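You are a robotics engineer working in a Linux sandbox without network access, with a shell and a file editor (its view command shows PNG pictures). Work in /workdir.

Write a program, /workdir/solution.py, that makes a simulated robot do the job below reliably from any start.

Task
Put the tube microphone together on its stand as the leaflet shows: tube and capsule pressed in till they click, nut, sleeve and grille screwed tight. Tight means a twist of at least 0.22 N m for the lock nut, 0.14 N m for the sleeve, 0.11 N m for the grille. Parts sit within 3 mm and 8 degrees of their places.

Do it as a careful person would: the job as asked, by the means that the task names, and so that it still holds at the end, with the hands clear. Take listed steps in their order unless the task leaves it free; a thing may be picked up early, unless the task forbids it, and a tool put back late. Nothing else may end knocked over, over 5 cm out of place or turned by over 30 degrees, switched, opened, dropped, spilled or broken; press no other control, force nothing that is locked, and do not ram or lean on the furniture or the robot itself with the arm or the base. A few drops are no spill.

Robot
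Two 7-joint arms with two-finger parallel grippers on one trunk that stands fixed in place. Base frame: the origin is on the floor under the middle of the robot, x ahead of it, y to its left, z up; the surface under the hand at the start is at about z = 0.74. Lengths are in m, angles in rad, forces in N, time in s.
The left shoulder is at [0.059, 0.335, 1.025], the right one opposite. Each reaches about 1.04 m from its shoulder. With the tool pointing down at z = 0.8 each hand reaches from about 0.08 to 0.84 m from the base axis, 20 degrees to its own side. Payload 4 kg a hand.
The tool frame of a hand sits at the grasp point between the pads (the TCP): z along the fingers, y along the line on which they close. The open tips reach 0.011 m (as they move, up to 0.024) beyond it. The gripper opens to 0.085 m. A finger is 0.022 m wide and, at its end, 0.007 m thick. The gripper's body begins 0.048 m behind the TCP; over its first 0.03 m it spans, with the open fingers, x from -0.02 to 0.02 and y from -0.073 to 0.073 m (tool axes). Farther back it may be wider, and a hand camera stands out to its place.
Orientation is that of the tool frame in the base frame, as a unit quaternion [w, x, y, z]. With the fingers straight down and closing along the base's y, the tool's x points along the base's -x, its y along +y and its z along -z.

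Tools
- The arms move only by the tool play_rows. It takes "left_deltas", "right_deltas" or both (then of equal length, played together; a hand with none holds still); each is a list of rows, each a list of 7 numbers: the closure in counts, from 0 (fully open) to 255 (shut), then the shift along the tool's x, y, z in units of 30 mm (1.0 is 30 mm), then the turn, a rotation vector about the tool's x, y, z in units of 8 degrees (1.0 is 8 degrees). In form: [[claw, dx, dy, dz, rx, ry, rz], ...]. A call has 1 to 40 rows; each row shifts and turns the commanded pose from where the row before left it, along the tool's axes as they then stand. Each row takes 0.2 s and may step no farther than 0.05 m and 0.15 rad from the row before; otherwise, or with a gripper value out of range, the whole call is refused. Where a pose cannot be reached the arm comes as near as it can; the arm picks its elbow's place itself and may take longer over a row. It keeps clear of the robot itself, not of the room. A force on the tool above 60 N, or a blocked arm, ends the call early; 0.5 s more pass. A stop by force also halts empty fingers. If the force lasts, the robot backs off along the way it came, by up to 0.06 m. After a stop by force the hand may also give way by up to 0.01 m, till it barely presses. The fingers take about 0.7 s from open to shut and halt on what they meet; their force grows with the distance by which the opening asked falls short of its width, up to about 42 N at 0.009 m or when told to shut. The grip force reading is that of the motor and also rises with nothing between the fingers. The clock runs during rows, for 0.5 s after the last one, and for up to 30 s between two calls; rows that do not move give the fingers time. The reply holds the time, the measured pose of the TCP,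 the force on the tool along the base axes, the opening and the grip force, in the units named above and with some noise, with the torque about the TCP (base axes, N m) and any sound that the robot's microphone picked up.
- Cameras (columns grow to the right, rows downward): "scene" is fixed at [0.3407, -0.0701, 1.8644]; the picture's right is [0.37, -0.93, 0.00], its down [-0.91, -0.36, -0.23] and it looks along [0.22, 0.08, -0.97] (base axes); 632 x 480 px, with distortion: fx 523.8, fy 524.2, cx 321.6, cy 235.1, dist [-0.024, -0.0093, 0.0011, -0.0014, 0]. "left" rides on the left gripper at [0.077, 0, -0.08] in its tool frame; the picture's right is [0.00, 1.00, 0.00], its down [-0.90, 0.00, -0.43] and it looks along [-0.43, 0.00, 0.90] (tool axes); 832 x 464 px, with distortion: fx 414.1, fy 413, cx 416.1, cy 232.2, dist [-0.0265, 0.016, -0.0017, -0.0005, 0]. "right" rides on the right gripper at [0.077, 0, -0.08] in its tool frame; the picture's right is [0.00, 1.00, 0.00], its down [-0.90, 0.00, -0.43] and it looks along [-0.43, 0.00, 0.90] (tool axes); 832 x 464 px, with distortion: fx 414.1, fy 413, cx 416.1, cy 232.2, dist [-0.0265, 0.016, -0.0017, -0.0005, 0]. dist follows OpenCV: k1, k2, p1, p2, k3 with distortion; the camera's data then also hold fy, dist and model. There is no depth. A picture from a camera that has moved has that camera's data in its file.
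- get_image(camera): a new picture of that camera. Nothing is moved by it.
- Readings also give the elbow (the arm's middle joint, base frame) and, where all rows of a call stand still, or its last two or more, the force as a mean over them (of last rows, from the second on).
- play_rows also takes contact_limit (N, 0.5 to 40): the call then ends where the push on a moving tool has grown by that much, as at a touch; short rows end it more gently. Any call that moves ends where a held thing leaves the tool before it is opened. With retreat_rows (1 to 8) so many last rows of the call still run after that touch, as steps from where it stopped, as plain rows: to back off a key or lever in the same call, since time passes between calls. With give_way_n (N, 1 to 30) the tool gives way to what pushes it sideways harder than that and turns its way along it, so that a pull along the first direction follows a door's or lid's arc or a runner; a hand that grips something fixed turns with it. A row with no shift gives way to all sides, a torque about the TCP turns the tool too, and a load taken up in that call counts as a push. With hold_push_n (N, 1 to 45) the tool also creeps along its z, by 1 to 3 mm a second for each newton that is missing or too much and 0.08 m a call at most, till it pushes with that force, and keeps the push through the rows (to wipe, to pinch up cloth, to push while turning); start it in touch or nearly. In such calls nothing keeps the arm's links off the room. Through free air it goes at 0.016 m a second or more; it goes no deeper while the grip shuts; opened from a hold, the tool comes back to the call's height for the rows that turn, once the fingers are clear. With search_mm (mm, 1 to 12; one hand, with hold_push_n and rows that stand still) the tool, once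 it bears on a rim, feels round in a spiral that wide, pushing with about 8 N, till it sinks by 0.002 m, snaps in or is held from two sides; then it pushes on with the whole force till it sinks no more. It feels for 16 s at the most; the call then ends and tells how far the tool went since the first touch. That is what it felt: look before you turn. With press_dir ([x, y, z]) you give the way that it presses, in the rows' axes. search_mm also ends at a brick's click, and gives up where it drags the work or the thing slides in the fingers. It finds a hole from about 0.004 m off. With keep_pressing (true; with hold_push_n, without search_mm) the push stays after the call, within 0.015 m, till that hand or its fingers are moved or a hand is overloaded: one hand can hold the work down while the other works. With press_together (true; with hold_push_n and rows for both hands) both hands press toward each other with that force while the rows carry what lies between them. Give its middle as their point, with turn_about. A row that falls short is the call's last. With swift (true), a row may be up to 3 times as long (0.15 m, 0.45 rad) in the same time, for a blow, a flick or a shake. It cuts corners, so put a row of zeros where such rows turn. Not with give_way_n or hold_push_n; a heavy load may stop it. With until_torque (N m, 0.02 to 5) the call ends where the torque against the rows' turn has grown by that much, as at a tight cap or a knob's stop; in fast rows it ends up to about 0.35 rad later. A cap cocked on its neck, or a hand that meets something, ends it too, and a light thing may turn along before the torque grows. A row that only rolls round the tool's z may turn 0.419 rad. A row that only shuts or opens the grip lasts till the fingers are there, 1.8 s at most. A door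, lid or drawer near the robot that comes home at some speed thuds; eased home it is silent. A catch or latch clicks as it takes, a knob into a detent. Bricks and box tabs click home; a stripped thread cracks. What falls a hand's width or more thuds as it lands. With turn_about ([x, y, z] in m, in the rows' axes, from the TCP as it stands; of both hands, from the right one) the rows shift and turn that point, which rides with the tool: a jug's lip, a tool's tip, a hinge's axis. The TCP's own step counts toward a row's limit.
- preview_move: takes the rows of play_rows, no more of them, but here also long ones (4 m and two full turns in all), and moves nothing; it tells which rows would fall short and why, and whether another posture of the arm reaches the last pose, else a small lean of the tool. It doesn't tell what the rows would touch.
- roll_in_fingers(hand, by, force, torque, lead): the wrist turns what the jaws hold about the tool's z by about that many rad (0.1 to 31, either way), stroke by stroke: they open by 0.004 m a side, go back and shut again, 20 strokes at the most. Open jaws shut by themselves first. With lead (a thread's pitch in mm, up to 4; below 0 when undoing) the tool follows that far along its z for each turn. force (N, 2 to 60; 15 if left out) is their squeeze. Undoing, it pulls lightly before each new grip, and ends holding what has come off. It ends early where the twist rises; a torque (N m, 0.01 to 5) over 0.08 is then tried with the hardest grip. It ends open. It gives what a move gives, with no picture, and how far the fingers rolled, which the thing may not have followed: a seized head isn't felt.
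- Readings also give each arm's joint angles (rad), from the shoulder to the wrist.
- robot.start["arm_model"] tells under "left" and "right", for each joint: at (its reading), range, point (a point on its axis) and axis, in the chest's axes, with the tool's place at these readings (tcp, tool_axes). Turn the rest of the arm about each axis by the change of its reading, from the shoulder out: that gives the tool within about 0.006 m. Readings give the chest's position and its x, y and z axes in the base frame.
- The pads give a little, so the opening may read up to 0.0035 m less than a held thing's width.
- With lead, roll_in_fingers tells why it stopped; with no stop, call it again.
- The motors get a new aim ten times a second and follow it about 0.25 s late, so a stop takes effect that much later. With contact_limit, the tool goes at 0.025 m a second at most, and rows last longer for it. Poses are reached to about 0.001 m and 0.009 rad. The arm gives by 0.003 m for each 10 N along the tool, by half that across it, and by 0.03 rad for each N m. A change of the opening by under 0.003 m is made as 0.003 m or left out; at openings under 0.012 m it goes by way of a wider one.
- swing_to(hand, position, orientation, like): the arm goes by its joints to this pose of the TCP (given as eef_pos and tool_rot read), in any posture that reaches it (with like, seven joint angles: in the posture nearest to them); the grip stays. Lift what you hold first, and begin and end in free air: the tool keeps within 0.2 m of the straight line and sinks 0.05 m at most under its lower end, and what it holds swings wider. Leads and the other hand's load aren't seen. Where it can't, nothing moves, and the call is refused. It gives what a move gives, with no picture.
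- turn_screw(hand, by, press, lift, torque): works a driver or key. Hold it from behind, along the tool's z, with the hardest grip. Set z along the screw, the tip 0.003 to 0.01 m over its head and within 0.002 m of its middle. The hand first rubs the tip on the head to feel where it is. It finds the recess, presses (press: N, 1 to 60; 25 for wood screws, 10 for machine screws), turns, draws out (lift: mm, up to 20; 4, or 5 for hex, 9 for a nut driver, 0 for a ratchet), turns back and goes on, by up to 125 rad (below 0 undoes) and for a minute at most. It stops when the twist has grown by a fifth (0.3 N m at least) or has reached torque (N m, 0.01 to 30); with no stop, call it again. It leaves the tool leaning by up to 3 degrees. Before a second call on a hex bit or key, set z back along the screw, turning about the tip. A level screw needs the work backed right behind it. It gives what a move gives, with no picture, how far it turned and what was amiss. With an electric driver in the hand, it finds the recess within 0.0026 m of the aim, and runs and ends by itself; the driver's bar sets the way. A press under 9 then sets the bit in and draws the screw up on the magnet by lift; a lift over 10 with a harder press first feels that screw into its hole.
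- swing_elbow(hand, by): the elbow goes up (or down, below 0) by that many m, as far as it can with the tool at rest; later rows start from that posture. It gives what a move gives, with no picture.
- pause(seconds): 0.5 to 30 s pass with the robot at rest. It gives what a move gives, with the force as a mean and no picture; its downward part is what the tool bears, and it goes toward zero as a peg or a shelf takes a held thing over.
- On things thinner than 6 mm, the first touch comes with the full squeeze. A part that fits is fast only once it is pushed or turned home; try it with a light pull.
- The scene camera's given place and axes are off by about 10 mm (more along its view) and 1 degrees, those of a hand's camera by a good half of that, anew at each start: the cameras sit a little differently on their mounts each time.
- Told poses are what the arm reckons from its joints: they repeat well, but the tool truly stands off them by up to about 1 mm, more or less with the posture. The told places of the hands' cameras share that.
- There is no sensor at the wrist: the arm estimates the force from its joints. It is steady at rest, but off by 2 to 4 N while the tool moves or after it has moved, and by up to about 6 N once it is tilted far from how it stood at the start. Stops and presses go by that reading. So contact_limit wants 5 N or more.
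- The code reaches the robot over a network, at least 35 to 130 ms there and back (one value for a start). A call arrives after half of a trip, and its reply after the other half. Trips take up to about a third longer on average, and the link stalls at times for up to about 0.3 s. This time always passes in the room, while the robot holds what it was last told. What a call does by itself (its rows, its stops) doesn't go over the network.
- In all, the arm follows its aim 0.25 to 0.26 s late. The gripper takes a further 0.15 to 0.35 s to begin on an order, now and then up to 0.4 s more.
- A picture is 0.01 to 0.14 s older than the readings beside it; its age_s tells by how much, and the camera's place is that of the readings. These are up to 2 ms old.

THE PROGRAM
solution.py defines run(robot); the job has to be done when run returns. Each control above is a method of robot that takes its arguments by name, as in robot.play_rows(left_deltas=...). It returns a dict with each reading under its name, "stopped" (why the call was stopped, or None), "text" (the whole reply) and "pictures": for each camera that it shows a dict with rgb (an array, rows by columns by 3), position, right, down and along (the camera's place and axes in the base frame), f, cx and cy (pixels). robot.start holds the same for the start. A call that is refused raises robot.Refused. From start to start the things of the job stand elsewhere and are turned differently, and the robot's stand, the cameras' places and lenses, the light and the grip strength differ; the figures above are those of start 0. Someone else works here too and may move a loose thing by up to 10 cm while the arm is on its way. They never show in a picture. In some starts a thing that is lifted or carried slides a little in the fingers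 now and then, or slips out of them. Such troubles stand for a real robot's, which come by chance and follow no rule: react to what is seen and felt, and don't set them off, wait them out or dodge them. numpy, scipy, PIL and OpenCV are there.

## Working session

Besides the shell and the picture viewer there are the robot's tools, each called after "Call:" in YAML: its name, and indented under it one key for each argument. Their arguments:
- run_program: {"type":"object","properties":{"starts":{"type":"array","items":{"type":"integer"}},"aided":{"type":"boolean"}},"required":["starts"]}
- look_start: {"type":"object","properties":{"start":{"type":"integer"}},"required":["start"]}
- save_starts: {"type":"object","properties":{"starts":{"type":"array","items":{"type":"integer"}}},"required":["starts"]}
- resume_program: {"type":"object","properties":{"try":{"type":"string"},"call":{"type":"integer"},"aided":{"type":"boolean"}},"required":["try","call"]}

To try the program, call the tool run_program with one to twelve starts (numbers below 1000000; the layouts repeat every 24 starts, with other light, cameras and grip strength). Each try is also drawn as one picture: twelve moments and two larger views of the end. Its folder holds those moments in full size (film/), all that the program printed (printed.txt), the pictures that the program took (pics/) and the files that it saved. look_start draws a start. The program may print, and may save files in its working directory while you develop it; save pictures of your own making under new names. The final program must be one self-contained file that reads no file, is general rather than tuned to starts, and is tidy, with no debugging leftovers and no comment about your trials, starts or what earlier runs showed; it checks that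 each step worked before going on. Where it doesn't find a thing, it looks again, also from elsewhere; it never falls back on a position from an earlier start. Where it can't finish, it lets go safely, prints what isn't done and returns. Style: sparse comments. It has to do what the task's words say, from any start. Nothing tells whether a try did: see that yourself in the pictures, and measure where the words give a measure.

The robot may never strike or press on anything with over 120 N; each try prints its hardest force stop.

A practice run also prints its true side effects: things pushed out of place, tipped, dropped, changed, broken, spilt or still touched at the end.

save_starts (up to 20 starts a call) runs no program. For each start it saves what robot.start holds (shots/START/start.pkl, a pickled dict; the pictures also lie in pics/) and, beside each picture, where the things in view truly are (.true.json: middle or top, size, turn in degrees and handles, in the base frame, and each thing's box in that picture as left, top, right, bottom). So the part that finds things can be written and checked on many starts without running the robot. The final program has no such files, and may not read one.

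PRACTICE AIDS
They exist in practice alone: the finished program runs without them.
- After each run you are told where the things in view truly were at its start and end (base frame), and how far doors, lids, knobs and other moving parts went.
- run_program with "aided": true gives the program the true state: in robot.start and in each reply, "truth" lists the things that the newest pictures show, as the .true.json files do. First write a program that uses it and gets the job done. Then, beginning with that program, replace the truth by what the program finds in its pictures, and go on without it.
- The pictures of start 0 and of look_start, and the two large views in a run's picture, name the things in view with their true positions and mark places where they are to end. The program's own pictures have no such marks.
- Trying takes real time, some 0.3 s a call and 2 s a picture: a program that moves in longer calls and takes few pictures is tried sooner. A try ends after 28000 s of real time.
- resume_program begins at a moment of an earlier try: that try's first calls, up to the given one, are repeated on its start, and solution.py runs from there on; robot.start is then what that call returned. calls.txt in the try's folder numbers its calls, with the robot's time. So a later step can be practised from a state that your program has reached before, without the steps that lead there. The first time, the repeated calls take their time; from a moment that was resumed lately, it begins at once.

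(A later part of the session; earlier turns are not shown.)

```bash
cd /workdir; cat src/40_arm.py
```

```text
# ---------------------------------------------------------------- arms

OPEN = 0.085
CAMERA = frame((0.077, 0, -0.08), turn(Y * -25.5 * DEG) @ turn(Z * 90 * DEG))
DOWN = turn(Y * np.pi)
ROOM = (Solids.one(frame((0, 0, 0.6)), (0.14, 0.38, 0.34))            # the trunk
        + Solids.one(frame((1.4, 0, 1)), (0.32, 2, 1))                 # the wall
        + Solids.one(frame((0.7, -1.1, 0.45)), (0.6, 0.5, 0.5)))       # the shelf beside the table


def rotations(axis, angle):
    k = np.cross(np.eye(3), axis)
    angle = np.asarray(angle)[..., None, None]
    return np.eye(3) + np.sin(angle) * k + (1 - np.cos(angle)) * (k @ k)


def times(matrix, vector):
    return (matrix @ np.asarray(vector)[..., None])[..., 0]


def dot(a, b):
    return (a * b).sum(-1)


def wrapped(angle):
    return (angle + np.pi) % (2 * np.pi) - np.pi


def angle_about(axis, a, b):
    return np.arctan2(dot(np.cross(a, b), axis), dot(a, b) - dot(a, axis) * dot(b, axis))


def angle_giving(m, axis, u, value, sign):
    """The turn of u about the axis after which its dot product with m has the value."""
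    fixed = dot(m, axis) * dot(u, axis)
    a, b = dot(m, u) - fixed, dot(m, np.cross(axis, u))
    ratio = (value - fixed) / np.hypot(a, b)
    return wrapped(np.arctan2(b, a) + sign * np.arccos(np.where(np.abs(ratio) <= 1, ratio, np.nan)))


class Chain:
    """Kinematics of one arm."""
    SWIVELS = np.repeat(np.linspace(-2.1, 2.1, 15), 2)
    FLIPS = np.tile([1, -1], 15)

    def __init__(self, start, side):
        model = start["arm_model"][side]
        moved = frame(start["chest position"], turn(turn_of(np.array(start["chest axes"]).T)))
        self.points, self.axes, self.limits = np.zeros((7, 3)), np.zeros((7, 3)), np.array(model["range"])
        for j, (point, axis, angle) in enumerate(zip(model["point"], unit(model["axis"]), model["at"])):
            self.points[j], self.axes[j] = apply(moved, point), moved[:3, :3] @ axis
            moved = moved @ frame(point) @ spin(axis, -angle) @ frame(-np.array(point))
        self.tool = moved @ frame(model["tcp"], turn(turn_of(np.array(model["tool_axes"]).T)))
        self.shoulder = self.points[0] + self.axes[0] * dot(self.points[1] - self.points[0], self.axes[0])
        self.wrist = apply(inv(self.tool), self.points[5])

    def forward(self, q):
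        """Tool poses and joint places for postures."""
        axes, shift, joints = np.eye(3), np.zeros(q.shape[:-1] + (3,)), []
        for j in range(7):
            joints.append(times(axes, self.points[j]) + shift)
            axes = axes @ rotations(self.axes[j], q[..., j])
            shift = joints[-1] - times(axes, self.points[j])
        tool = np.zeros(q.shape[:-1] + (4, 4))
        tool[..., :3, :3], tool[..., :3, 3] = axes @ self.tool[:3, :3], times(axes, self.tool[:3, 3]) + shift
        tool[..., 3, 3] = 1
        return tool, np.stack(joints, -2)

    def inverse(self, tools):
        """For each tool pose one posture for each elbow swivel and wrist flip; nan where there is none."""
        p, a = self.points, self.axes
        aim = (times(tools[..., :3, :3], self.wrist) + tools[..., :3, 3] - self.shoulder)[..., None, :]
        swivel = rotations(a[2], self.SWIVELS)
        fore, upper = p[5] - p[3], p[3] - p[2] - times(swivel.swapaxes(1, 2), self.shoulder - p[2])
        q4 = angle_giving(upper, a[3], fore, (dot(aim, aim) - dot(fore, fore) - dot(upper, upper)) / 2, 1)
        elbow = swivel @ rotations(a[3], q4)
        reach = times(elbow, fore) + times(swivel, upper)
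        q2 = angle_giving(Z, a[1], reach, aim[..., 2], np.sign(a[1, 1]))
        q1 = angle_about(a[0], times(rotations(a[1], q2), reach), aim)
        arm = rotations(a[0], q1) @ rotations(a[1], q2) @ elbow
        rest = arm.swapaxes(-1, -2) @ (tools[..., None, :3, :3] @ self.tool[:3, :3].T)
        last = times(rest, a[6])
        q6 = angle_giving(a[4], a[5], a[6], dot(last, a[4]), self.FLIPS)
        q5 = angle_about(a[4], times(rotations(a[5], q6), a[6]), last)
        roll = (rotations(a[4], q5) @ rotations(a[5], q6)).swapaxes(-1, -2) @ rest
        q7 = angle_about(a[6], a[5], times(roll, a[5]))
        return np.stack(np.broadcast_arrays(q1, q2, self.SWIVELS, q4, q5, q6, q7), -1)

    def bent(self, q, places):
        """Postures near the given ones that bring the TCP to the places."""
        for _ in range(6):
            tools = self.forward(q[:, None] + np.vstack([np.zeros(7), 1e-4 * np.eye(7)]))[0][..., :3, 3]
            slope = (tools[:, 1:] - tools[:, :1]) / 1e-4
            pull = np.linalg.solve(slope.swapaxes(1, 2) @ slope + 1e-3 * np.eye(3), (places - tools[:, 0])[..., None])
            q = np.clip(q + np.clip((slope @ pull)[..., 0], -0.4, 0.4), *(self.limits + [0.15, -0.15]).T)
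        return q

    def strain(self, q):
        """How awkward postures are: near a limit, stretched out or with the wrist in line."""
        room = np.minimum(q - self.limits[:, 0], self.limits[:, 1] - q)
        cost = (np.maximum(0.5 - room, 0) ** 2).sum(-1) * 8 + 0.15 * q[..., 2] ** 2
        cost += 3 * np.maximum(0.8 - q[..., 3], 0) + 2 * np.maximum(0.3 - np.abs(q[..., 5]), 0)
        return np.where(room.min(-1) > 0.13, cost, np.inf)


def gripper_balls(width):
    """Balls (x, y, z, radius) that cover the gripper with its camera; the first 24 are the pads."""
    half, tip = width / MM / 2, fingertip(width) / MM
    balls = [(x, side * (half + 3.5), tip - z, 3.5) for side in (1, -1) for x in (-7.5, 0, 7.5) for z in (3.5, 11, 20, 32)]
    for side in (1, -1):
        balls += [(0, side * (half + 8), tip - z, 8.5) for z in (22, 32)]
        balls += [(x, side * (half + 13), tip - 47, 12) for x in (-5, 5)]
        balls += [(0, side * (half + 22), tip - 58, 16), (0, side * (half / 2 + 32), -68, 22), (0, side * 26, -68, 23)]
        balls += [(62, side * 22, -160, 40)]
    balls += [(0, 0, -70, 24), (0, 0, -104, 44), (0, 0, -135, 46), (85, 0, -92, 32), (70, 0, -125, 32)]
    balls += [(0, 0, z, 54) for z in (-175, -220, -265, -310)]
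    return np.array(balls) * MM


def spread_over(tools, balls):
    return np.einsum("...ij,nj->...ni", tools[..., :3, :3], balls[:, :3]) + tools[..., None, :3, 3]


def link(a, b, radius):
    along = unit(b - a)
    across = unit(np.cross(along, np.eye(3)[np.abs(along).argmin()]))
    pose = frame((a + b) / 2, np.array([across, np.cross(along, across), along]).T)
    return Solids.one(pose, (radius, radius, norm(b - a) / 2 + radius * 0.8), True)


def between(a, b, step):
    return np.linspace(a, b, int(np.abs(b - a).max() / step) + 2)


class Hand:
    """One arm with its gripper and camera. Poses are in the frame in which its pictures are told."""

    def __init__(self, robot, side):
        self.robot, self.side, self.reading = robot, side, robot.start
        self.chain = Chain(robot.start, side)
        self.mount, self.table, self.offsets = np.eye(4), None, []
        self.asked, self.sounds = OPEN, ""
        self.cargo, self.grasp, self.load = None, None, np.zeros((0, 4))
        self.held, self.gripped, self.down = None, None, None
        self.note_offset(robot.start["pictures"][side])
        self.other, self.aim, self.doubt = None, self.told(), 1

    def note_offset(self, picture):
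        self.offsets.append(picture["position"] - apply(self.told(), CAMERA[:3, 3]))

    def read(self, name):
        return np.array(self.reading[f"{self.side}_{name}"])

    def told(self):
        return frame(self.read("eef_pos"), Rotation.from_quat(np.roll(self.read("tool_rot"), -1)).as_matrix())

    @property
    def pose(self):
        return shifted(self.told(), np.mean(self.offsets, 0))

    @property
    def posture(self):
        return self.read("joint angles")

    @property
    def width(self):
        return float(np.clip(self.read("gripper_width"), 0, OPEN))

    def call(self, control, **arguments):
        try:
            self.reading = self.other.reading = getattr(self.robot, control)(**arguments)
        except self.robot.Refused as refusal:
            raise Trouble(f"{control} was refused: {refusal}") from None
        self.sounds = self.other.sounds = f"{self.sounds}{self.reading.get('heard') or ''}"
        return self.reading

    def take(self, name, grasp, pose):
        """Notes that the fingers have shut on a part with this pose; they bring it to their middle."""
        self.cargo, self.grasp, self.held = name, grasp, inv(self.pose) @ pose
        self.held[1, 3] -= apply(self.held, PARTS[name].middle)[1]
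        self.gripped, self.down = self.held, -self.pose[2, :3]
        points = SHAPES[name].points
        points = points[np.unique(np.round(points / 0.02), axis=0, return_index=True)[1]]
        self.load = np.c_[apply(self.held, points), np.full(len(points), 4 * MM)]

    def holds(self, width):
        return self.read("gripper_force") > 1.2 and abs(self.width + MM - width) < 4.5 * MM

    def let_go(self, opening):
        self.cargo, self.load = None, np.zeros((0, 4))
        self.grip(opening)

    def solids(self):
        joints, pose, half = self.chain.forward(self.posture)[1], self.pose, self.width / 2
        tip = fingertip(self.width)
        hand = Solids.one(frame((0, 0, -0.063)), (0.02, half / 2 + 0.052, 0.015))
        hand += Solids.one(frame((0.065, 0, -0.15)), (0.04, 0.05, 0.045))
        for side in (1, -1):
            hand += Solids.one(frame((0, side * (half + 0.0035), tip - 0.0188)), (0.011, 0.0035, 0.0188))
            hand += Solids.one(frame((0, side * (half + 0.008), tip - 0.027)), (0.008, 0.007, 0.014))
            hand += Solids.one(frame((0, side * (half + 0.018), tip - 0.052)), (0.016, 0.019, 0.014))
        arm = link(joints[1], joints[3], 0.06) + link(joints[3], joints[5], 0.05)
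        return hand.at(pose) + arm + link(joints[5], apply(pose, (0, 0, -0.115)), 0.046)

    def camera_solid(self):
        return Solids.one(self.pose @ frame((0.085, 0, -0.092)), (0.025, 0.025, 0.025))

    # ------------------------------------------------------------ planning

    def arm_gap(self, joints, solids):
        """Least distance of upper arm and forearm from the solids, the other shoulder and the table."""
        solids += Solids.one(frame(self.other.chain.shoulder + 0.1 * Z), (0.11, 0.11, 0.22), True)
        shares = np.linspace(0, 1, 6)[:, None]
        elbow = joints[..., None, 3, :]
        points = np.concatenate([elbow + (joints[..., None, 1, :] - elbow) * shares[:4],
                                 elbow + (joints[..., None, 5, :] - elbow) * shares], -2)
        return np.minimum(solids.distance(points), points[..., 2] - TABLE - 0.01).min(-1) - 0.06

    def gap(self, q, solids):
        """Least distance of arm, gripper and load from the solids and from what may lie on the table."""
        tools, joints = self.chain.forward(q)
        balls = np.vstack([gripper_balls(self.width)[::-1][:30], gripper_balls(self.width)[:24:4], self.load])
        points = spread_over(tools, balls)
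        hand = np.minimum(solids.distance(points), points[..., 2] - TABLE - 0.005) - balls[:, 3]
        return np.minimum(hand.min(-1), self.arm_gap(joints, solids))

    def rate(self, paths, solids):
        """Cost of each straight path of tool poses, and the best posture in which to start it."""
        q = self.chain.inverse(paths)
        cost = self.chain.strain(q).max(1)
        jump = np.nan_to_num(np.abs(np.diff(q, axis=1)).max((1, 3), initial=0), nan=9)
        cost += np.where(jump < 1.0, jump, np.inf) + 0.06 * np.nan_to_num(np.abs(q[:, 0] - self.posture)).sum(-1)
        order = np.argsort(cost, axis=1)[:, :5]
        cost = np.take_along_axis(cost, order, 1)
        q = np.take_along_axis(q, order[:, None, :, None], 2).swapaxes(1, 2)
        live = np.isfinite(cost)
        gap = self.arm_gap(self.chain.forward(q[live][:, [0, -1]])[1], solids).min(1)
        cost[live] += np.where(gap > 0.015, 25 * np.maximum(0.06 - gap, 0), np.inf)
        best = cost.argmin(1)
        return cost[np.arange(len(cost)), best], q[np.arange(len(cost)), best, 0]

    def route(self, goal, solids):
        """Postures from here to the goal between which the joints can go straight."""
        ends = np.array([self.posture, goal])
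        near_ends = self.gap(ends, solids) - 0.003

        def free(a, b):
            q = between(a, b, 0.04)
            away = np.abs(q[:, None] - ends).max(2)
            return (self.gap(q, solids) > np.minimum((near_ends + 0.04 * away).min(1), 0.025)).all()

        def shortened(path):
            short, at = [], 0
            while at < len(path) - 1:
                at = next(j for j in range(len(path) - 1, at, -1) if j == at + 1 or free(path[at], path[j]))
                short.append(path[at])
            return short

        if free(*ends):
            return [goal]
        shares = np.array([0.06, 0.28, 0.5, 0.72, 0.94])[:, None]
        a, b = self.chain.forward(ends)[0][:, :3, 3]
        for lift, back in sorted(itertools.product((0, 0.025, 0.05, 0.08, 0.12, 0.18), (0, 0.06, 0.12)), key=sum):
            places = a + (b - a) * shares + Z * lift - X * back * np.sin(np.pi * shares)
            path = [ends[0], *self.chain.bent(ends[0] + (ends[1] - ends[0]) * shares, places), goal]
            if all(map(free, path, path[1:])):
                return shortened(path)
        chance = np.random.default_rng(0)
        trees = [[[ends[0]]], [[ends[1]]]]
        for k in range(1500):
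            own, far = trees[k % 2], trees[1 - k % 2]
            wish = ends[0] + (ends[1] - ends[0]) * chance.uniform(-0.1, 1.1, 7) + chance.normal(0, 0.3 + k / 1500, 7)
            wish = np.clip(wish - np.eye(7)[1] * chance.uniform(0, 0.4), *(self.chain.limits + [0.2, -0.2]).T)
            branch = min(own, key=lambda path: norm(path[-1] - wish))
            wish = branch[-1] + (wish - branch[-1]) * min(1, chance.uniform(0.3, 2) / norm(wish - branch[-1]))
            if not free(branch[-1], wish):
                continue
            own.append(branch + [wish])
            meeting = min(far, key=lambda path: norm(path[-1] - wish))
            if free(wish, meeting[-1]):
                return shortened((own[-1] + meeting[::-1])[::-1 if k % 2 else 1])
        raise Unreachable(f"no free way for the {self.side} arm")

    # ------------------------------------------------------------ moving

    def swing(self, tools, postures):
        """To the last of the poses by the joints; where that is refused, halfway and on, or through all of them."""
        pose, half = tools[-1], len(tools) // 2
        place = pose[:3, 3] - np.mean(self.offsets, 0)
        try:
            reply = self.call("swing_to", hand=self.side, position=place.tolist(), like=postures[-1].tolist(),
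                              orientation=np.roll(Rotation.from_matrix(pose[:3, :3]).as_quat(), 1).tolist())
        except Trouble:
            if half < 4:
                return self.move(pose)
            self.swing(tools[:half + 1], postures[:half + 1])
            return self.swing(tools[half:], postures[half:])
        self.aim, self.doubt = frame(place, pose[:3, :3]), 0
        if reply["stopped"]:
            self.lose_aim()
            raise Trouble(f"the {self.side} arm was stopped: {reply['stopped']}")

    def travel(self, pose, posture, solids):
        """Goes by the joints, in legs that each keep the tool near a straight line."""
        corners = [self.posture] + self.route(posture, solids)
        for a, b in zip(corners, corners[1:]):
            q = between(a, b, 0.05)
            tools = self.chain.forward(q)[0]
            if b is corners[-1]:
                tools[-1] = pose
            at = 0
            while at < len(q) - 1:
                to = next(j for j in range(len(q) - 1, at, -1) if self.near_line(tools[at:j + 1, :3, 3]))
                self.swing(tools[at:to + 1], q[at:to + 1])
                at = to

    @staticmethod
    def near_line(points):
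        stray = norm(points - np.linspace(points[0], points[-1], len(points))).max()
        return stray < 0.15 and points[:, 2].min() > points[[0, -1], 2].min() - 0.03

    def lose_aim(self):
        self.aim, self.doubt = self.told(), 0.5

    def play(self, steps, widths=None, **options):
        """Plays steps (shift and turn, in the tool's axes) and keeps track of the pose that is commanded."""
        widths = np.clip(widths or [self.asked] * len(steps), 0, OPEN)
        rows = np.c_[np.round(255 * (1 - widths / OPEN)), np.array(steps) / np.repeat([0.03, 8 * DEG], 3)]
        reply = self.call("play_rows", **{f"{self.side}_deltas": (rows.round(6) + 0).tolist()}, **options)
        self.asked = widths[-1]
        for step in steps:
            self.aim = self.aim @ nudge(step)
        astray = apart(self.aim, self.told())[0] > 3 * MM
        if reply["stopped"] or "hold_push_n" in options or astray and self.doubt > 0.4:
            self.lose_aim()
        elif np.any(steps) and not astray:
            self.aim = part_way(self.aim, self.told(), self.doubt)
            self.doubt /= 1 + self.doubt
        return reply

    def steps_to(self, goal, step):
        here = shifted(self.aim, np.mean(self.offsets, 0))
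        way, twist = goal[:3, 3] - here[:3, 3], turn_of(here[:3, :3].T @ goal[:3, :3])
        count = int(np.clip(np.ceil(max(norm(way) / step, norm(twist) / 0.1)), 1, 38))
        return [np.r_[way @ here[:3, :3] @ turn(twist * k / count), twist] / count for k in range(count)]

    def slide(self, goal, step=0.02, **options):
        """Straight to a pose; tells why it was stopped, if it was."""
        return self.play(self.steps_to(goal, step), **options)["stopped"]

    def sink(self, depth, limit):
        """Lowers the commanded pose, and keeps track of it even if the tool cannot follow."""
        self.doubt = 0
        self.slide(shifted(self.aim, np.mean(self.offsets, 0) - Z * depth), step=0.001, contact_limit=limit)

    def move(self, goal, step=0.02, within=3 * MM):
        """Straight to a pose through free air."""
        off, askew = apart(self.pose, goal)
        if off < min(within, MM) and askew < 0.015:
            return
        stopped, aim = self.slide(goal, step, contact_limit=10), goal
        for _ in range(4):
            if stopped or apart(self.pose, goal)[0] < within:
                break
            aim = shifted(aim, 0.4 * np.clip(goal[:3, 3] - self.pose[:3, 3], -2 * MM, 2 * MM))
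            stopped = self.slide(aim, contact_limit=10)
        off, askew = apart(self.pose, goal)
        if stopped:
            raise Trouble(f"the {self.side} hand did not get to its place: {stopped}")
        if off > max(within, 3 * MM) or askew > 0.05:
            raise Unreachable(f"the {self.side} hand cannot reach its place")

    def grip(self, width):
        if abs(np.clip(width, 0, OPEN) - self.asked) > 0.3 * MM or width > self.width + 3 * MM:
            for _ in range(2):  # a bounce on the pads or a late start ends the call early
                stopped = self.play([np.zeros(6)], [width])["stopped"]
                if not stopped and (abs(self.width - self.asked) < 2 * MM or self.read("gripper_force") > 1.2):
                    break

    def picture(self):
        picture = self.robot.get_image(camera=self.side)["pictures"][self.side]
        self.note_offset(picture)
        return View(picture, self.mount, self.solids() + self.other.solids() + self.other.camera_solid(), self.table)
```

```bash
cd /workdir; cat src/50_plan.py
```

```text
# ---------------------------------------------------------------- the bench and what the hands can do on it

class Part:
    """How a part is gripped and where it belongs on the base (mm).

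    lows: how high over its foot the pads may begin; bite: how far the tips pass its axis;
    sinks: how far it goes into or over the part below; proud: how high it may still stand once it is in.
    """

    def __init__(self, radius, length, lows, bite, x, seat, sinks, proud):
        self.radius, self.length, self.lows, self.bite = radius * MM, length * MM, np.array(lows) * MM, bite * MM
        self.seat, self.sinks, self.proud = frame((x * MM, 0, seat * MM)), sinks * MM, proud * MM
        self.middle, self.squat = Z * self.length / 2, length <= 2 * radius
        self.lying = frame(Z * self.radius) @ spin(Y, -90 * DEG) @ frame(-self.middle)
        self.flipped = frame(Z * self.length) @ spin(X, np.pi)

    def tool(self, lean, low, bite):
        """The tool's pose in the part's frame; at no lean it points down the part's axis."""
        height = low + bite * abs(np.cos(lean)) + 11 * MM * abs(np.sin(lean))
        return frame(Z * height) @ spin(Y, lean) @ frame(axes=DOWN) @ frame(Z * (bite - fingertip(2 * self.radius)))


PARTS = {
    "ring": Part(14, 10, [2.6], 8, 0, 26, 8, 4),
    "mount": Part(26.5, 25, [12.5], 8, 0, 36, 20, 3.5),
    "nut": Part(14, 18, [3], 9, POST, 48, 8, 10),
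    "body": Part(23, 46, [24], 10, 0, 40, 21, 4),
    "tube": Part(10.5, 57, [22, 14, 28], 9, 0, 79.5, 7, 4),
    "sleeve": Part(23, 86, [38, 50, 22], 16, 0, 78, 57, 5.8),
    "capsule": Part(12, 29, [9.5], 9, 0, 158, 6, 3.7),
    "grille": Part(23, 58, [8, 17], 16, 0, 156, 31, 5.8),
    "filter": Part(6, 212, [80, 66], 12, SOCKET, 17, 22, 19),
}
KEYED = {"mount": (0,), "filter": (0, np.pi)}
BEARERS = {"body": "mount", "tube": "body", "sleeve": "body", "capsule": "sleeve", "grille": "sleeve"}
STAND_OFF, RISE, FILTER_FOOT = 0.08, 0.04, 4 * MM


class Bench:
    """Where the things are: loose ones in the room's frame, fitted ones on the base."""

    def __init__(self):
        self.poses, self.fitted, self.missing = {}, {}, set(SHAPES)

    def note(self, name, pose):
        self.poses[name] = pose
        self.missing.discard(name)

    def shape(self, name):
        if name != "base":
            return SHAPES[name]
        rig = Shape().join(SHAPES["base"], np.eye(4))
        for part, seat in self.fitted.items():
            rig.join(SHAPES[part], seat)
        return rig

    def pose(self, name):
        return self.poses["base"] @ self.fitted[name] if name in self.fitted else self.poses[name]

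    def levelled(self, name):
        """A loose part's pose; a round one that lies is turned about its axis so that its x axis points up."""
        pose = self.poses[name]
        if stands(pose) or name in KEYED:
            return pose
        side = unit(np.cross(pose[:3, 2], Z))
        return frame(pose[:3, 3], np.array([np.cross(side, pose[:3, 2]), side, pose[:3, 2]]).T)

    def seat(self, name):
        aside = self.fitted[BEARERS[name]][:3, 3] * (1, 1, 0) if BEARERS.get(name) in self.fitted else 0
        return self.poses["base"] @ shifted(PARTS[name].seat, aside)

    def disc(self):
        """The top of the base's disc: its middle and its radius."""
        return apply(self.poses["base"], (DISC * MM, 0, 16 * MM)), 0.1

    def on_base(self, name):
        middle, reach = self.disc()
        return norm((apply(self.poses[name], PARTS[name].middle) - middle)[:2]) < reach

    def names(self, without):
        return [name for name in [*self.poses, *self.fitted] if name not in without]

    def hulls(self, *without):
        return sum((SHAPES[name].hull.at(self.pose(name)) for name in self.names(without)), Solids())

    def screens(self, *without):
        without = {*without, *self.missing}
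        without |= set(self.fitted) if "base" in without else set()
        return sum((SHAPES[name].solids.at(self.pose(name)) for name in self.names(without)), Solids())

    def free_spots(self, name, near):
        """A few roomy places on the table within easy reach."""
        points = table_points(0.03, TABLE)
        points = points[(np.abs(points[:, :2] - (0.5, 0.07)) < (0.15, 0.4)).all(1)]
        room = self.hulls(name).distance(points + 0.02 * Z) - PARTS[name].length / 2
        worth, spots = np.minimum(room, 0.08) - 0.06 * norm(points - near), []
        for _ in range(3):
            spots.append(points[worth.argmax()])
            worth[norm(points - spots[-1]) < 0.1] = -1
        return spots


def stands(pose):
    return abs(pose[2, 2]) > 0.7


def backed(tools, by):
    return tools @ frame(-Z * by)


def raised(tools, by):
    return frame(Z * by) @ tools


def spins(angles):
    return np.array([spin(Z, angle) for angle in angles])


def clearance(paths, width, solids, floor=TABLE):
    """For each path of tool poses, the least gap of the gripper to the solids; negative if it meets the floor."""
    balls = gripper_balls(width)
    points = spread_over(paths, balls)
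    gap, live = np.full(len(paths), -1.0), (points[..., 2] - balls[:, 3]).min((1, 2)) > floor
    if live.any():
        margins = np.where(np.arange(len(balls)) < 24, 0, 2 * MM)
        gap[live] = (solids.distance(points[live]) - balls[:, 3] - margins).min((1, 2))
    return gap


def crowding(gap):
    return np.where(gap > 0.5 * MM, 3 * np.maximum(1 - gap / (10 * MM), 0) ** 2, np.inf)


class Grasp:
    """A way to hold a part: the tool's pose in its frame, the width between the pads and how it is liked."""

    def __init__(self, tool, width, cost, key):
        self.tool, self.width, self.cost, self.key = tool, width, cost, key


class Move:
    """A tool pose with the opening and the posture in which to go for it."""

    def __init__(self, cost, tool, opening, posture):
        self.cost, self.tool, self.opening, self.posture = cost, tool, opening, posture


class Plan:
    def __init__(self, cost=np.inf, hand=None, grasp=None, pick=None, place=None):
        self.cost, self.hand, self.grasp, self.pick, self.place = cost, hand, grasp, pick, place


def cheapest(options):
    return min(options, key=lambda option: option.cost, default=Plan())


def side_grasps(name, pose):
    """Grasps on the round wall of a part as it rests."""
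    part, grasps = PARTS[name], []
    flipped = stands(pose) and pose[2, 2] < 0
    if flipped:
        leans = (45, 60)
    elif stands(pose):
        leans = (75, 85, 60) if name == "filter" else (0, 10, 20, 35, 50, 70)
    else:
        leans = (45, 60, 30, 90, 120, 135) if name in ("ring", "nut", "body") else (75, 90, 60, 45, 105, 120, 135)
    for lean, k, shallow in itertools.product({*leans, *(-a for a in leans)}, range(len(part.lows)), (0, 1)):
        sin, cos = abs(np.sin(lean * DEG)), abs(np.cos(lean * DEG))
        bite = 5.5 * MM if shallow else part.bite
        if (flipped or not stands(pose)) and not (name == "filter" and shallow):
            bite = min(bite, (part.radius - 2 * MM - 11 * MM * cos) / sin)
        if bite > 3 * MM and not (shallow and bite < 5 * MM):
            tool = part.tool(lean * DEG, part.lows[k], bite)
            cost = 0.8 * abs(abs(lean) - leans[0]) * DEG + 0.4 * k + 0.8 * shallow
            if lean < -40:  # the camera would hang below the hand, and see little of the seat
                cost += 2 if name == "filter" else 0.7
            grasps.append(Grasp(part.flipped @ tool if flipped else tool, 2 * part.radius, cost, (lean, k)))
    return sorted(grasps, key=lambda grasp: grasp.cost)


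def end_grasps(name, pose):
    """Grasps on both ends of a lying part, for one that lies too close beside something."""
    part = PARTS[name]
    if stands(pose) or part.length > OPEN - 0.015:
        return []
    across = frame(part.middle) @ spin(Y, 90 * DEG)
    return [Grasp(across @ frame((0, aside * MM, 0), DOWN) @ spin(Z, side * 90 * DEG) @ frame(Z * (bite - fingertip(part.length))),
                  part.length, 1.5 + abs(aside) / 8 + k, ("ends", side))
            for k, bite in enumerate((min(part.radius - 3 * MM, 9 * MM), 4 * MM))
            for aside, side in itertools.product((0, 3.5, -3.5, 7, -7), (1, -1))]


def rated(hand, paths, cost, solids):
    """Adds the arm's cost to that of the paths; also gives the postures to start them in."""
    postures, live = np.zeros((len(paths), 7)), np.isfinite(cost)
    cost = cost.copy()
    if live.any():
        arm, postures[live] = hand.rate(paths[live], solids)
        cost[live] += arm
    return cost, postures


def rate_reaches(tools, local, name, width, others, gaps):
    """Rates tool poses as places to shut or open the fingers on a part, coming or going along the tool's z."""
    sweeps, own = (np.stack([backed(poses, by) for by in (0, 0.012, 0.03, 0.055, STAND_OFF)], 1) for poses in (tools, local))
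    shut = crowding(clearance(np.stack([raised(tools, by) for by in (0, 0.025, 0.05)], 1), width, others) + 2 * MM)
    live = np.isfinite(shut)
    openings = np.minimum(width + np.array(gaps) * MM, OPEN)
    costs = np.full((len(gaps), len(tools)), np.inf)
    for k, opening in enumerate(openings if live.any() else ()):
        gap = np.minimum(clearance(sweeps[live], opening, others),
                         clearance(own[live], opening, SHAPES[name].hull, -np.inf) + 3 * MM)
        costs[k, live] = crowding(gap) + 0.5 * (1 - gaps[k] / max(gaps)) ** 2
    return np.maximum(costs.min(0), shut), openings[costs.argmin(0)]


def rate_picks(hand, bench, name, grasp, turns):
    """A Move for each turn about the part's axis from which it may be picked up."""
    pose, others = bench.levelled(name), bench.hulls(name) + ROOM
    local = spins(turns) @ grasp.tool
    tools = pose @ local
    cost, openings = rate_reaches(tools, local, name, grasp.width, others, (24, 14, 8))
    cost += 0 if stands(pose) else 2.5 * np.abs(dot(tools[:, :3, 2], pose[:3, 1]))
    paths = np.stack([backed(tools, STAND_OFF), backed(tools, STAND_OFF / 2), tools, raised(tools, 0.05)], 1)
    cost, postures = rated(hand, paths, cost, others)
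    return [Move(*row) for row in zip(cost, tools, openings, postures)]


def rate_places(hand, bench, name, grasp, targets, turns, rise):
    """A Move for each target and each turn about the part's axis with which it may be lowered there."""
    others = bench.hulls(name) + ROOM
    local = np.tile(spins(turns) @ grasp.tool, (len(targets), 1, 1))
    tools = np.repeat(targets, len(turns), 0) @ local
    cost, openings = rate_reaches(tools, local, name, grasp.width, others, (14, 8))
    paths = np.stack([raised(tools, rise), raised(tools, rise / 2), tools, backed(tools, 0.05)], 1)
    live = np.isfinite(cost)
    cost[live] += crowding(clearance(paths[live, :2], grasp.width, others) + 4 * MM)
    cost, postures = rated(hand, paths, cost, others)
    return [Move(*row) for row in zip(cost, tools, openings, postures)]


ROUND = np.arange(24) * 15 * DEG


def plan_transfer(hands, bench, name, dislike):
    """The best way to bring a part from where it rests to its seat."""
    best, turns = Plan(), np.arange(144) * 2.5 * DEG if name == "filter" else ROUND
    for grasp, hand in itertools.product(side_grasps(name, bench.poses[name]), hands):
        cost = grasp.cost + dislike[hand.side, grasp.key]
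        if cost + 0.7 > best.cost:
            continue
        picks = rate_picks(hand, bench, name, grasp, turns)
        if cost + cheapest(picks).cost >= best.cost:
            continue
        places = rate_places(hand, bench, name, grasp, [bench.seat(name)], turns, PARTS[name].sinks + RISE)
        if name in KEYED:
            pairs = [(pick, places[(k + round(angle / turns[1])) % len(turns)])
                     for k, pick in enumerate(picks) for angle in KEYED[name]]
        else:
            pairs = [(cheapest(picks), cheapest(places))]
        best = cheapest([best] + [Plan(cost + a.cost + b.cost, hand, grasp, a, b) for a, b in pairs])
    return best


def rate_lays(hand, bench, name, grasp, near, lift=0.0):
    """The best Move that stands or lays a held part where it is easy to take again, or the filter in its holder."""
    part, moves, others = PARTS[name], [], bench.hulls(name) + ROOM
    if name == "filter" and "holder" in bench.poses:
        moves += rate_places(hand, bench, name, grasp, [raised(bench.poses["holder"], FILTER_FOOT)], KEYED[name], 0.05)
    for rest, usual, possible in ((np.eye(4), part.squat, part.radius > 0.013), (part.lying, not part.squat, name != "mount")):
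        if possible:
            targets = np.array([frame(spot) @ turned @ rest for spot in bench.free_spots(name, near) for turned in spins(ROUND[::3])])
            tools = targets @ side_grasps(name, rest)[0].tool
            again = np.min([arm.rate(np.stack([backed(tools, STAND_OFF), tools], 1), others)[0] for arm in (hand, hand.other)], 0)
            for move, more in zip(rate_places(hand, bench, name, grasp, raised(targets, lift), (0, np.pi), 0.05), np.repeat(again, 2)):
                move.cost += 0.5 * min(more, 6) + (not usual)
                moves.append(move)
    return cheapest(moves)


def plan_shift(hands, bench, name, dislike):
    """The best way to take a part out of an awkward place and put it down where it is easy to grip."""
    pose, best = bench.poses[name], Plan()
    turns = ROUND if stands(pose) else np.r_[-6:7, 18:31] * 7.5 * DEG
    grasps = [] if stands(pose) and name == "filter" else side_grasps(name, pose) + end_grasps(name, pose)
    plans = [Plan(0.3 * grasp.cost + dislike[hand.side, grasp.key], hand, grasp,
                  cheapest(rate_picks(hand, bench, name, grasp, turns))) for grasp in grasps for hand in hands]
    for plan in sorted(plans, key=lambda plan: plan.cost + plan.pick.cost):
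        if plan.cost + plan.pick.cost + 0.5 >= best.cost:
            break
        plan.cost += plan.pick.cost + rate_lays(plan.hand, bench, name, plan.grasp, pose[:3, 3]).cost
        best = cheapest([best, plan])
    return best


def plan_push(hands, bench, name):
    """How to push on the top of a seated part with the shut fingers."""
    top, others, plans = raised(bench.seat(name), PARTS[name].length), bench.hulls(name) + ROOM, []
    for lean, hand in itertools.product((0, 12, -12, 25, -25), hands):
        local = spins(ROUND) @ spin(Y, lean * DEG) @ backed(frame(axes=DOWN), fingertip(0))
        paths = np.stack([raised(top @ local, by) for by in (0.05, 0.025, 0)], 1)
        cost, postures = rated(hand, paths, crowding(clearance(paths, 0, others)), others)
        k = cost.argmin()
        plans.append(Plan(cost[k] + 0.04 * abs(lean), hand, None, Move(cost[k], paths[k, -1], 0, postures[k])))
    return cheapest(plans)


def plan_strokes(hands, bench, name, low, bite):
    """How to turn a part on its seat clockwise: the plan's pick is where a stroke begins, its place how far it goes."""
    part, others, step = PARTS[name], bench.hulls(name) + ROOM, 10 * DEG
    best = Plan()
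    for lean, hand in itertools.product((0, 8, -8, 16, -16, 25, -25, 35, -35, 50, -50), hands):
        if 0.8 + 0.03 * abs(lean) > best.cost:
            break
        local = spins(-np.arange(36) * step) @ part.tool(lean * DEG, low, bite)
        tools = bench.seat(name) @ local
        crowd, _ = rate_reaches(tools, local, name, 2 * part.radius, others, (12,))
        q = hand.chain.inverse(np.stack([tools, raised(tools, 0.01), backed(tools, 0.05)], 1))
        cost = hand.chain.strain(q).max(1) + crowd[:, None]
        q, backed_off, live = q[:, 0], q[:, 2], np.isfinite(cost)
        cost[live] += np.where(hand.arm_gap(hand.chain.forward(q[live])[1], others) > 0.03, 0, np.inf)
        smooth = np.nan_to_num(np.abs(np.roll(q, -1, 0) - q), nan=9).max(2) < 0.45
        worst = cost
        for count in range(1, 29 if lean == 0 else 15):
            worst = np.maximum(np.where(np.roll(smooth, 1 - count, 0), worst, np.inf), np.roll(cost, -count, 0))
            k, branch = np.unravel_index(worst.argmin(), worst.shape)
            total = worst[k, branch] + 3 / (count * step) + 0.03 * abs(lean)
            if total < best.cost:
                start = Move(total, tools[k], 2 * part.radius + 0.012, backed_off[k, branch])
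                best = Plan(total, hand, Grasp(local[k], 2 * part.radius, 0, lean), start, count * step)
    return best


def rate_looks(hand, bench, point, distance, tilts, without):
    """Moves that point the hand's camera at a point."""
    tools = []
    for tilt, way in [(t * DEG, w) for t in tilts for w in (ROUND[::2] if t else [0])]:
        tipped = turn(np.array([np.cos(way), np.sin(way), 0]) * tilt)
        tools += [frame(point, tipped @ turn(Z * roll) @ DOWN) @ frame(-Z * distance) @ inv(CAMERA) for roll in ROUND[::2]]
    tools, solids = np.array(tools), bench.hulls() + ROOM
    cost = crowding(clearance(tools[:, None], OPEN, solids, TABLE + 0.055) / 3 - 5 * MM)
    screens = bench.screens(*without)
    around = point + 0.015 * np.array([X, Y, -X, -Y, Z])
    cost += [2 * screens.hide(around, (tool @ CAMERA)[:3, 3]).mean() if np.isfinite(c) else 0 for tool, c in zip(tools, cost)]
    cost, postures = rated(hand, tools[:, None], cost, solids)
    return [Move(c, tool, OPEN, q) for c, tool, q in zip(cost, tools, postures) if np.isfinite(c)]
```

```bash
cd /workdir; cat src/55_scout.py; ls runs/037_start347 | head -30; ls runs/037_start347/film
```

```text
# ---------------------------------------------------------------- getting about and keeping track of things

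# In the order in which the things are looked for: the radius of the patch of colour that each shows from above.
PATCHES = {"base": 0.06, "holder": 0.035, "filter": 0.035, "leaflet": 0.06, "sleeve": 0.023, "ring": 0.012,
           "mount": 0.03, "body": 0.018, "grille": 0.022, "capsule": 0.012, "tube": 0.012, "nut": 0.012}
STATIONS = {"left": [(0.42, 0.42), (0.64, 0.42), (0.62, 0.14)], "right": [(0.40, 0.08), (0.42, -0.22), (0.64, -0.2)]}
SURVEY_TURNS = (0, 80 * DEG, -80 * DEG)
FAR_EDGE = Solids.one(frame((1.2, 0, TABLE)), (0.255, 1, 0.2))
UNEXPLORED = Solids.one(frame((0.7, 0.1, 0.85)), (0.4, 0.7, 0.11))


def rests(name, upset):
    """Poses in which a thing may rest on the table, each with whether its turn counts."""
    if name not in PARTS:
        return [(np.eye(4), True)]
    part = PARTS[name]
    upright, flipped, lying = (np.eye(4), name in KEYED), (part.flipped, name in KEYED), (part.lying, True)
    usual = [upright if part.squat else lying]
    unusual = {"ring": [lying], "filter": [], "tube": [], "mount": [flipped], "capsule": [flipped]}
    return usual + unusual.get(name, [flipped, lying if part.squat else upright]) if upset else usual


class Scout:
    """Moves the arms about the bench and finds out where the things are."""

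    def __init__(self, robot):
        self.bench, self.parked, self.unexplored = Bench(), set(), UNEXPLORED
        self.hands = [Hand(robot, side) for side in HANDS]
        self.hands[0].other, self.hands[1].other = self.hands[::-1]

    def obstacles(self, hand):
        return self.bench.hulls() + self.unexplored + ROOM + hand.other.solids() + hand.other.camera_solid()

    def park(self, hand):
        if hand.side not in self.parked:
            place = (0.27, 0.52 if hand.side == "left" else -0.52, 1.1)
            tools = np.array([frame(place, turn(Z * angle) @ DOWN) for angle in ROUND[::3]])
            cost, postures = hand.rate(tools[:, None], ROOM)
            hand.travel(tools[cost.argmin()], postures[cost.argmin()], self.obstacles(hand))
            self.parked.add(hand.side)

    def go(self, hand, tool, posture):
        self.park(hand.other)
        self.parked.discard(hand.side)
        hand.travel(tool, posture, self.obstacles(hand))

    def nearest_hand(self, point):
        """The handiest one to look at a point with; the filter would cover half of a picture."""
        return min(self.hands, key=lambda hand: norm(hand.chain.shoulder - point)
                   + 0.25 * (hand.side in self.parked) + (hand.cargo == "filter"))

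    # ------------------------------------------------------------ taking pictures

    def glance(self, hand, doubt=False):
        """A picture; it also tells how the part in the fingers sits now."""
        view = hand.picture()
        if hand.cargo:
            hand.held = self.fit_held(hand, view, doubt)
            view.blockers += SHAPES[hand.cargo].solids.at(view.tool @ hand.held)
        return view

    def fit_held(self, hand, view, doubt):
        """The held part's pose in the tool frame. It may have slid and turned between the pads, far if it was pushed."""
        name, screens, tool = hand.cargo, self.bench.screens(), view.tool
        shape = SHAPES[name].squeezed(hand.gripped[1, :3], hand.width / hand.grasp.width if name == "ring" else 1)
        spread = np.array([6e-4, 3e-4, 6e-4, 0.002, 0.002, 0.002]) * shape.contrast
        unmoved, support = refine(shape, tool @ hand.gripped, [view], spread, tool, screens)
        pitches = grid(21 if doubt else 6, 1.5 if name == "filter" else 3, [[DEG]])
        rolls = grid(5 * (name in KEYED), 2.5, [[DEG]])
        poses = [tool @ spin(Y, pitch) @ hand.gripped @ spin(Z, roll) for pitch in pitches for roll in rolls]
        spread[3:] += 0.02 * (Y + abs(hand.gripped[:3, 2]) * (name in KEYED))
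        fits = []
        for pose, _ in peaks(shape, poses, [view], grid(6 * MM, 0.6 * MM, tool[:3, [0, 2]].T), screens, most=300, count=5):
            pose, better = refine(shape, pose, [view], spread, tool, screens)
            off, askew = apart(inv(tool) @ pose @ inv(hand.gripped), np.eye(4))
            fits.append((better / (1 + (off / 0.03 + askew) / (1 + 2 * doubt)), inv(tool) @ pose))
        better, slid = max(fits, key=lambda fit: fit[0])
        if better < 1.1 * support + 0.015:
            return inv(tool) @ unmoved
        hand.gripped = slid
        return slid

    def views_of(self, hand, point, distance, tilts, without=(), along=0, across=0):
        """A view of a point for each of the tilts, from as different sides as may be, and best along or across a line."""
        moves, views = rate_looks(hand, self.bench, point, distance, (0, 15, 30, 45), without), []
        for tilt in tilts if moves else ():
            def cost(move):
                sight = (move.tool @ CAMERA)[:3, 2]
                alike = [2 * dot(sight, view.pose[:3, 2]) - 1.5 * apart(move.tool, view.tool)[1] for view in views]
                awry = abs(np.arccos(-sight[2] * 0.9999) - tilt * DEG) - abs(dot(sight, along)) + 1.5 * abs(dot(sight, across))
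                return move.cost + 4 * awry + max(alike, default=0)
            for move in sorted(moves, key=cost)[:15:5]:
                with contextlib.suppress(Unreachable):
                    self.go(hand, move.tool, move.posture)
                    views.append(self.glance(hand))
                    break
        return views

    def survey(self, hand, yaw):
        views = []
        for x, y in STATIONS[hand.side]:
            tool = frame((x, y, TABLE + 0.3), turn(Z * yaw) @ DOWN)
            cost, postures = hand.rate(tool[None, None], self.bench.hulls() + ROOM)
            if np.isfinite(cost[0]):
                with contextlib.suppress(Unreachable):
                    self.go(hand, tool, postures[0])
                    views.append(self.glance(hand))
        return views

    # ------------------------------------------------------------ finding things

    def explore(self):
        """Finds the base, learns from it how the cameras sit, and finds everything else."""
        views = {hand: [] for hand in self.hands}
        for yaw in SURVEY_TURNS:
            for hand in self.hands:
                views[hand] += self.survey(hand, yaw)
            if "base" in self.bench.missing:
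                self.first_sight(views)
            if "base" not in self.bench.missing:
                self.review(sum(views.values(), []), yaw != 0)
            if not self.bench.missing:
                break
        if "base" in self.bench.missing:
            raise LookupError("the stand base was not found")
        self.unexplored = Solids()
        for hand in self.hands[::-1]:
            self.calibrate(hand)
        return True

    def first_sight(self, views):
        for hand, own in views.items():
            hand.table = np.median([view.table_colour() for view in own], 0)
            for view in own:
                view.table = hand.table
        for place in blobs(BLACK, PATCHES["base"], 0.012, sum(views.values(), []), Solids(), count=3):
            fits = {hand: calibrate(own, frame((*place[:2], TABLE))) for hand, own in views.items()}
            _, base, support, _ = max(fits.values(), key=lambda fit: fit[2])
            if support > 0.2:
                self.bench.note("base", base)
                for hand, own in views.items():
                    hand.mount = fits[hand][0]
                    for view in own:
                        view.mount = hand.mount
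                return

    def calibrate(self, hand):
        for _ in range(3):
            middle = apply(self.bench.poses["base"], (DISC * MM, 0, 0.02))
            views = self.views_of(hand, middle, 0.23, (15, 15, 40), ("base",))
            if not views:
                return
            mount, base, support, latest = calibrate(views, self.bench.poses["base"])
            if support > 0.2 and latest > 0.4 * support:
                hand.mount, self.bench.poses["base"] = mount, base
                return
            self.find("base", middle)

    def review(self, views, upset=True):
        """Notes which things the views show to be gone, and looks in them for all that are missing."""
        bench, sightings = self.bench, {}
        bench.missing |= {name for name, pose in bench.poses.items()
                          if name != "base" and absent(SHAPES[name], pose, views, bench.screens(name))}
        for name in PATCHES:
            if name in bench.missing:
                sighting = sightings[name] = self.hunt(name, views, upset)
                if sighting.sure if name in PARTS else sighting.credible:
                    bench.note(name, sighting.pose)
        return sightings

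    def hunt(self, name, views, upset):
        shape, screens = self.bench.shape(name), self.bench.screens(name)
        if name == "filter" and "holder" in self.bench.poses:
            sighting = settle(shape, raised(self.bench.poses["holder"], FILTER_FOOT), views, screens, 0, 2 * MM, 0.01)
            if sighting.credible:
                return sighting
        hulls = self.bench.hulls(name, *self.bench.missing, *self.bench.fitted) + FAR_EDGE if name in PARTS else Solids()
        tops = [TABLE_TOP] + [self.bench.disc()] * (upset and name in PARTS and "base" not in self.bench.missing)
        best = best_of([hunt(shape, *rest, views, screens, hulls, PATCHES[name], top)
                        for rest in rests(name, upset) for top in tops[:1 if name == "filter" else 2]])
        if upset and name == "filter" and best.support < 0.3:  # it is so long that it seldom comes to lie flat
            places = blobs(BLACK, PATCHES[name], 0.025, views, screens, hulls, count=2)
            return best_of([best] + [slanted(name, place, views, screens, True) for place in places])
        return best

    def find(self, name, near):
        """Looks for a thing that is not where it was: first about there, then everywhere."""
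        bench, near, best = self.bench, np.r_[near[:2], TABLE], UNSEEN
        for k, yaw in enumerate((0, *SURVEY_TURNS)):
            bench.missing.add(name)
            views = [] if k else self.views_of(self.nearest_hand(near), near, 0.36, (15, 15))
            sighting = self.review(views or sum((self.survey(hand, yaw) for hand in self.hands), []))[name]
            if sighting.pose is not None and name in PARTS:
                sighting = self.study(name, sighting)
            best = best_of([best, sighting])
            if best.sure if name in PARTS else best.credible:
                break
        if not best.credible:
            raise LookupError(f"the {name} was not found")
        bench.note(name, best.pose)
        if name == "base":
            self.orient_base()

    def study(self, name, sighting, again=True):
        """Finds from close by how a part has come to rest."""
        bench, part = self.bench, PARTS[name]
        bench.note(name, sighting.pose)
        if name == "filter" and self.in_holder():
            return sighting
        middle, along = apply(sighting.pose, part.middle), sighting.pose[:3, 2] * (1, 1, 0)
        views = self.views_of(self.nearest_hand(middle), middle, max(0.225, 1.3 * part.length), (30, 45), (name,), along)
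        if not views:
            return sighting
        place = apply(sighting.pose, SCREEN[:3, 3] if name == "filter" else part.middle)
        propped = bench.hulls(name, *bench.missing).distance(place) < part.length + 0.03
        sighting = best_of([self.hunt(name, views, True), slanted(name, place, views, bench.screens(name), propped)])
        if again and sighting.credible and norm(apply(sighting.pose, part.middle) - middle) > 0.03:
            return self.study(name, sighting, False)
        if name == "nut" and sighting.credible:
            sighting.pose = nut_way_round(sighting.pose, views)
        return sighting

    def orient_base(self):
        """Finds from close by how the base is turned, which hardly shows from afar."""
        bench = self.bench
        shape, screens, pose = bench.shape("base"), bench.screens("base"), bench.poses["base"]
        middle = apply(pose, X * DISC * MM)
        views = self.views_of(self.nearest_hand(middle), raised(pose, 0.04)[:3, 3], 0.26, (30, 30), ("base", *bench.fitted))
        if views:
            pose = seek(SHAPES["base"], [pose], views, grid(0.02, 0.002), screens, 3)[0]
            turns = turned_about(pose, apply(pose, X * DISC * MM), np.arange(120) * 3 * DEG)
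            pose = seek(shape, turns, views, grid(0.004, 0.002), screens, 2, 600)[0]
            bench.poses["base"] = refine(shape, pose, views, (3e-3, 3e-3, 3e-4, 1e-4, 1e-4, 0.05), None, screens, (5, 4, 3, 2, 2, 1.5))[0]

    def spot(self, name, view, reach, anywhere=False):
        """Fits a loose thing about where it is thought to be; tells whether it is there."""
        shape, pose, screens = self.bench.shape(name), self.bench.poses[name], self.bench.screens(name)
        if name == "filter" and self.in_holder():
            self.spot("holder", view, reach)
            self.bench.poses[name] = pose = raised(self.bench.poses["holder"], FILTER_FOOT)
            return settle(shape, pose, [view], screens, 0, 2 * MM, 0.01).credible
        perched = name in PARTS and self.bench.on_base(name)
        swing = 7 * DEG if name not in PARTS or name in KEYED or not stands(pose) else 0
        sightings = [settle(shape, pose, [view], screens, swing, reach, *PERCHED * int(perched))]
        if anywhere:
            middle = apply(sightings[0].pose, PARTS[name].middle)
            if not stands(pose) and name not in ("tube", "nut"):
                sightings.append(settle(shape, turned_about(sightings[0].pose, middle, [np.pi])[0], [view], screens, swing, reach))
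            other = self.hunt(name, [view], False)
            if other.credible and not perched and norm(apply(other.pose, PARTS[name].middle) - middle) > reach + 5 * MM:
                sightings.append(other.doubted(0.85))
        sighting = best_of(sightings)
        if sighting.credible:
            self.bench.poses[name] = nut_way_round(sighting.pose, [view]) if anywhere and name == "nut" else sighting.pose
        return sighting.credible

    def in_holder(self):
        poses = self.bench.poses
        return "holder" in poses and stands(poses["filter"]) and apart(poses["holder"], poses["filter"])[0] < 0.012

    def sight_base(self, views, name):
        """Fits the base, and the part on which another is to sit; tells whether the newest view shows the base there."""
        bench = self.bench
        shape, screens, known = bench.shape("base"), bench.screens("base"), bench.poses["base"]
        spread = (1e-3, 1e-3, 3e-4, 1e-4, 1e-4, 0.006 if name in ("mount", "nut", "filter") else 1e-4)
        pose, support = refine(shape, known, views, spread, None, screens, (4, 3, 2, 2, 1.5, 1.5))
        if len(views) == 1:
            nudged = seek(shape, [known], views, grid(6 * MM, MM), screens, 2)[0]
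            nudged, better = refine(shape, nudged, views, spread, None, screens, (3, 2, 2, 1.5, 1.5))
            pose = nudged if better > 1.2 * support + 0.02 else pose
        if refine(shape, pose, views[-1:], np.zeros(6), None, screens, (2,))[1] < (0.11 if len(views) == 1 else 0.07):
            return len(views[-1].outline(shape, known, screens)[0]) < 40
        bench.poses["base"], below = pose, BEARERS.get(name)
        if below:
            spread = (3e-4, 3e-4, 1e-5, 1e-5, 1e-5, 0.005)
            bench.fitted[below] = inv(pose) @ refine(SHAPES[below], bench.pose(below), views, spread, None, bench.screens(below))[0]
        return True

    def sight_seated(self, name, views, askew):
        """Fits a part on or over its seat."""
        part, shape, screens = PARTS[name], SHAPES[name], self.bench.screens(name)
        seat = self.bench.seat(name)
        poses = yaws(seat, seat[:3, 3], 42 * DEG * (name in KEYED), 3 * DEG)
        shifts = np.arange(-3 * MM, min(part.sinks, 0.03) + 6 * MM, 0.7 * MM)[:, None] * Z
        if askew:
            poses += [seat @ spin(np.array([np.cos(way), np.sin(way), 0]), tip * DEG) for way in ROUND[::3] for tip in (8, 16)]
            shifts = (shifts[::2, None] + grid(6 * MM, 1.5 * MM)).reshape(-1, 3)
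        pose = seek(shape, poses, views, shifts, screens, most=300)[0]
        spread = (1e-3, 1e-3, 3e-3, 0.03, 0.03, 0.03) if askew else (4e-4, 4e-4, 3e-3, 0.005, 0.005, 0.02)
        pose, support = refine(shape, pose, views, spread, None, screens)
        return Sighting(pose, support, colour_match(shape, pose, views, screens)[0])
calls.txt
film
film.png
log.txt
ov_051_001_spot_ring.jpg
ov_051_002_spot_leaflet.jpg
ov_054_003_spot_ring.jpg
ov_072_004_spot_ring.jpg
ov_072_005_spot_leaflet.jpg
ov_074_006_spot_ring.jpg
ov_079_007_held_ring.jpg
ov_079_008_base.jpg
ov_081_009_held_ring.jpg
ov_081_010_base.jpg
ov_083_011_held_ring.jpg
ov_083_012_base.jpg
ov_088_013_seated_ring.jpg
ov_092_014_spot_mount.jpg
ov_094_015_spot_mount.jpg
ov_108_016_spot_mount.jpg
ov_108_017_spot_nut.jpg
ov_110_018_spot_mount.jpg
ov_115_019_held_mount.jpg
ov_115_020_base.jpg
ov_117_021_held_mount.jpg
ov_117_022_base.jpg
ov_119_023_held_mount.jpg
ov_119_024_base.jpg
ov_122_025_held_mount.jpg
ov_125_026_held_mount.jpg
00_0s.png
01_43s.png
02_100s.png
03_132s.png
04_176s.png
05_226s.png
06_270s.png
07_354s.png
08_436s.png
09_516s.png
10_664s.png
11_746s.png
```

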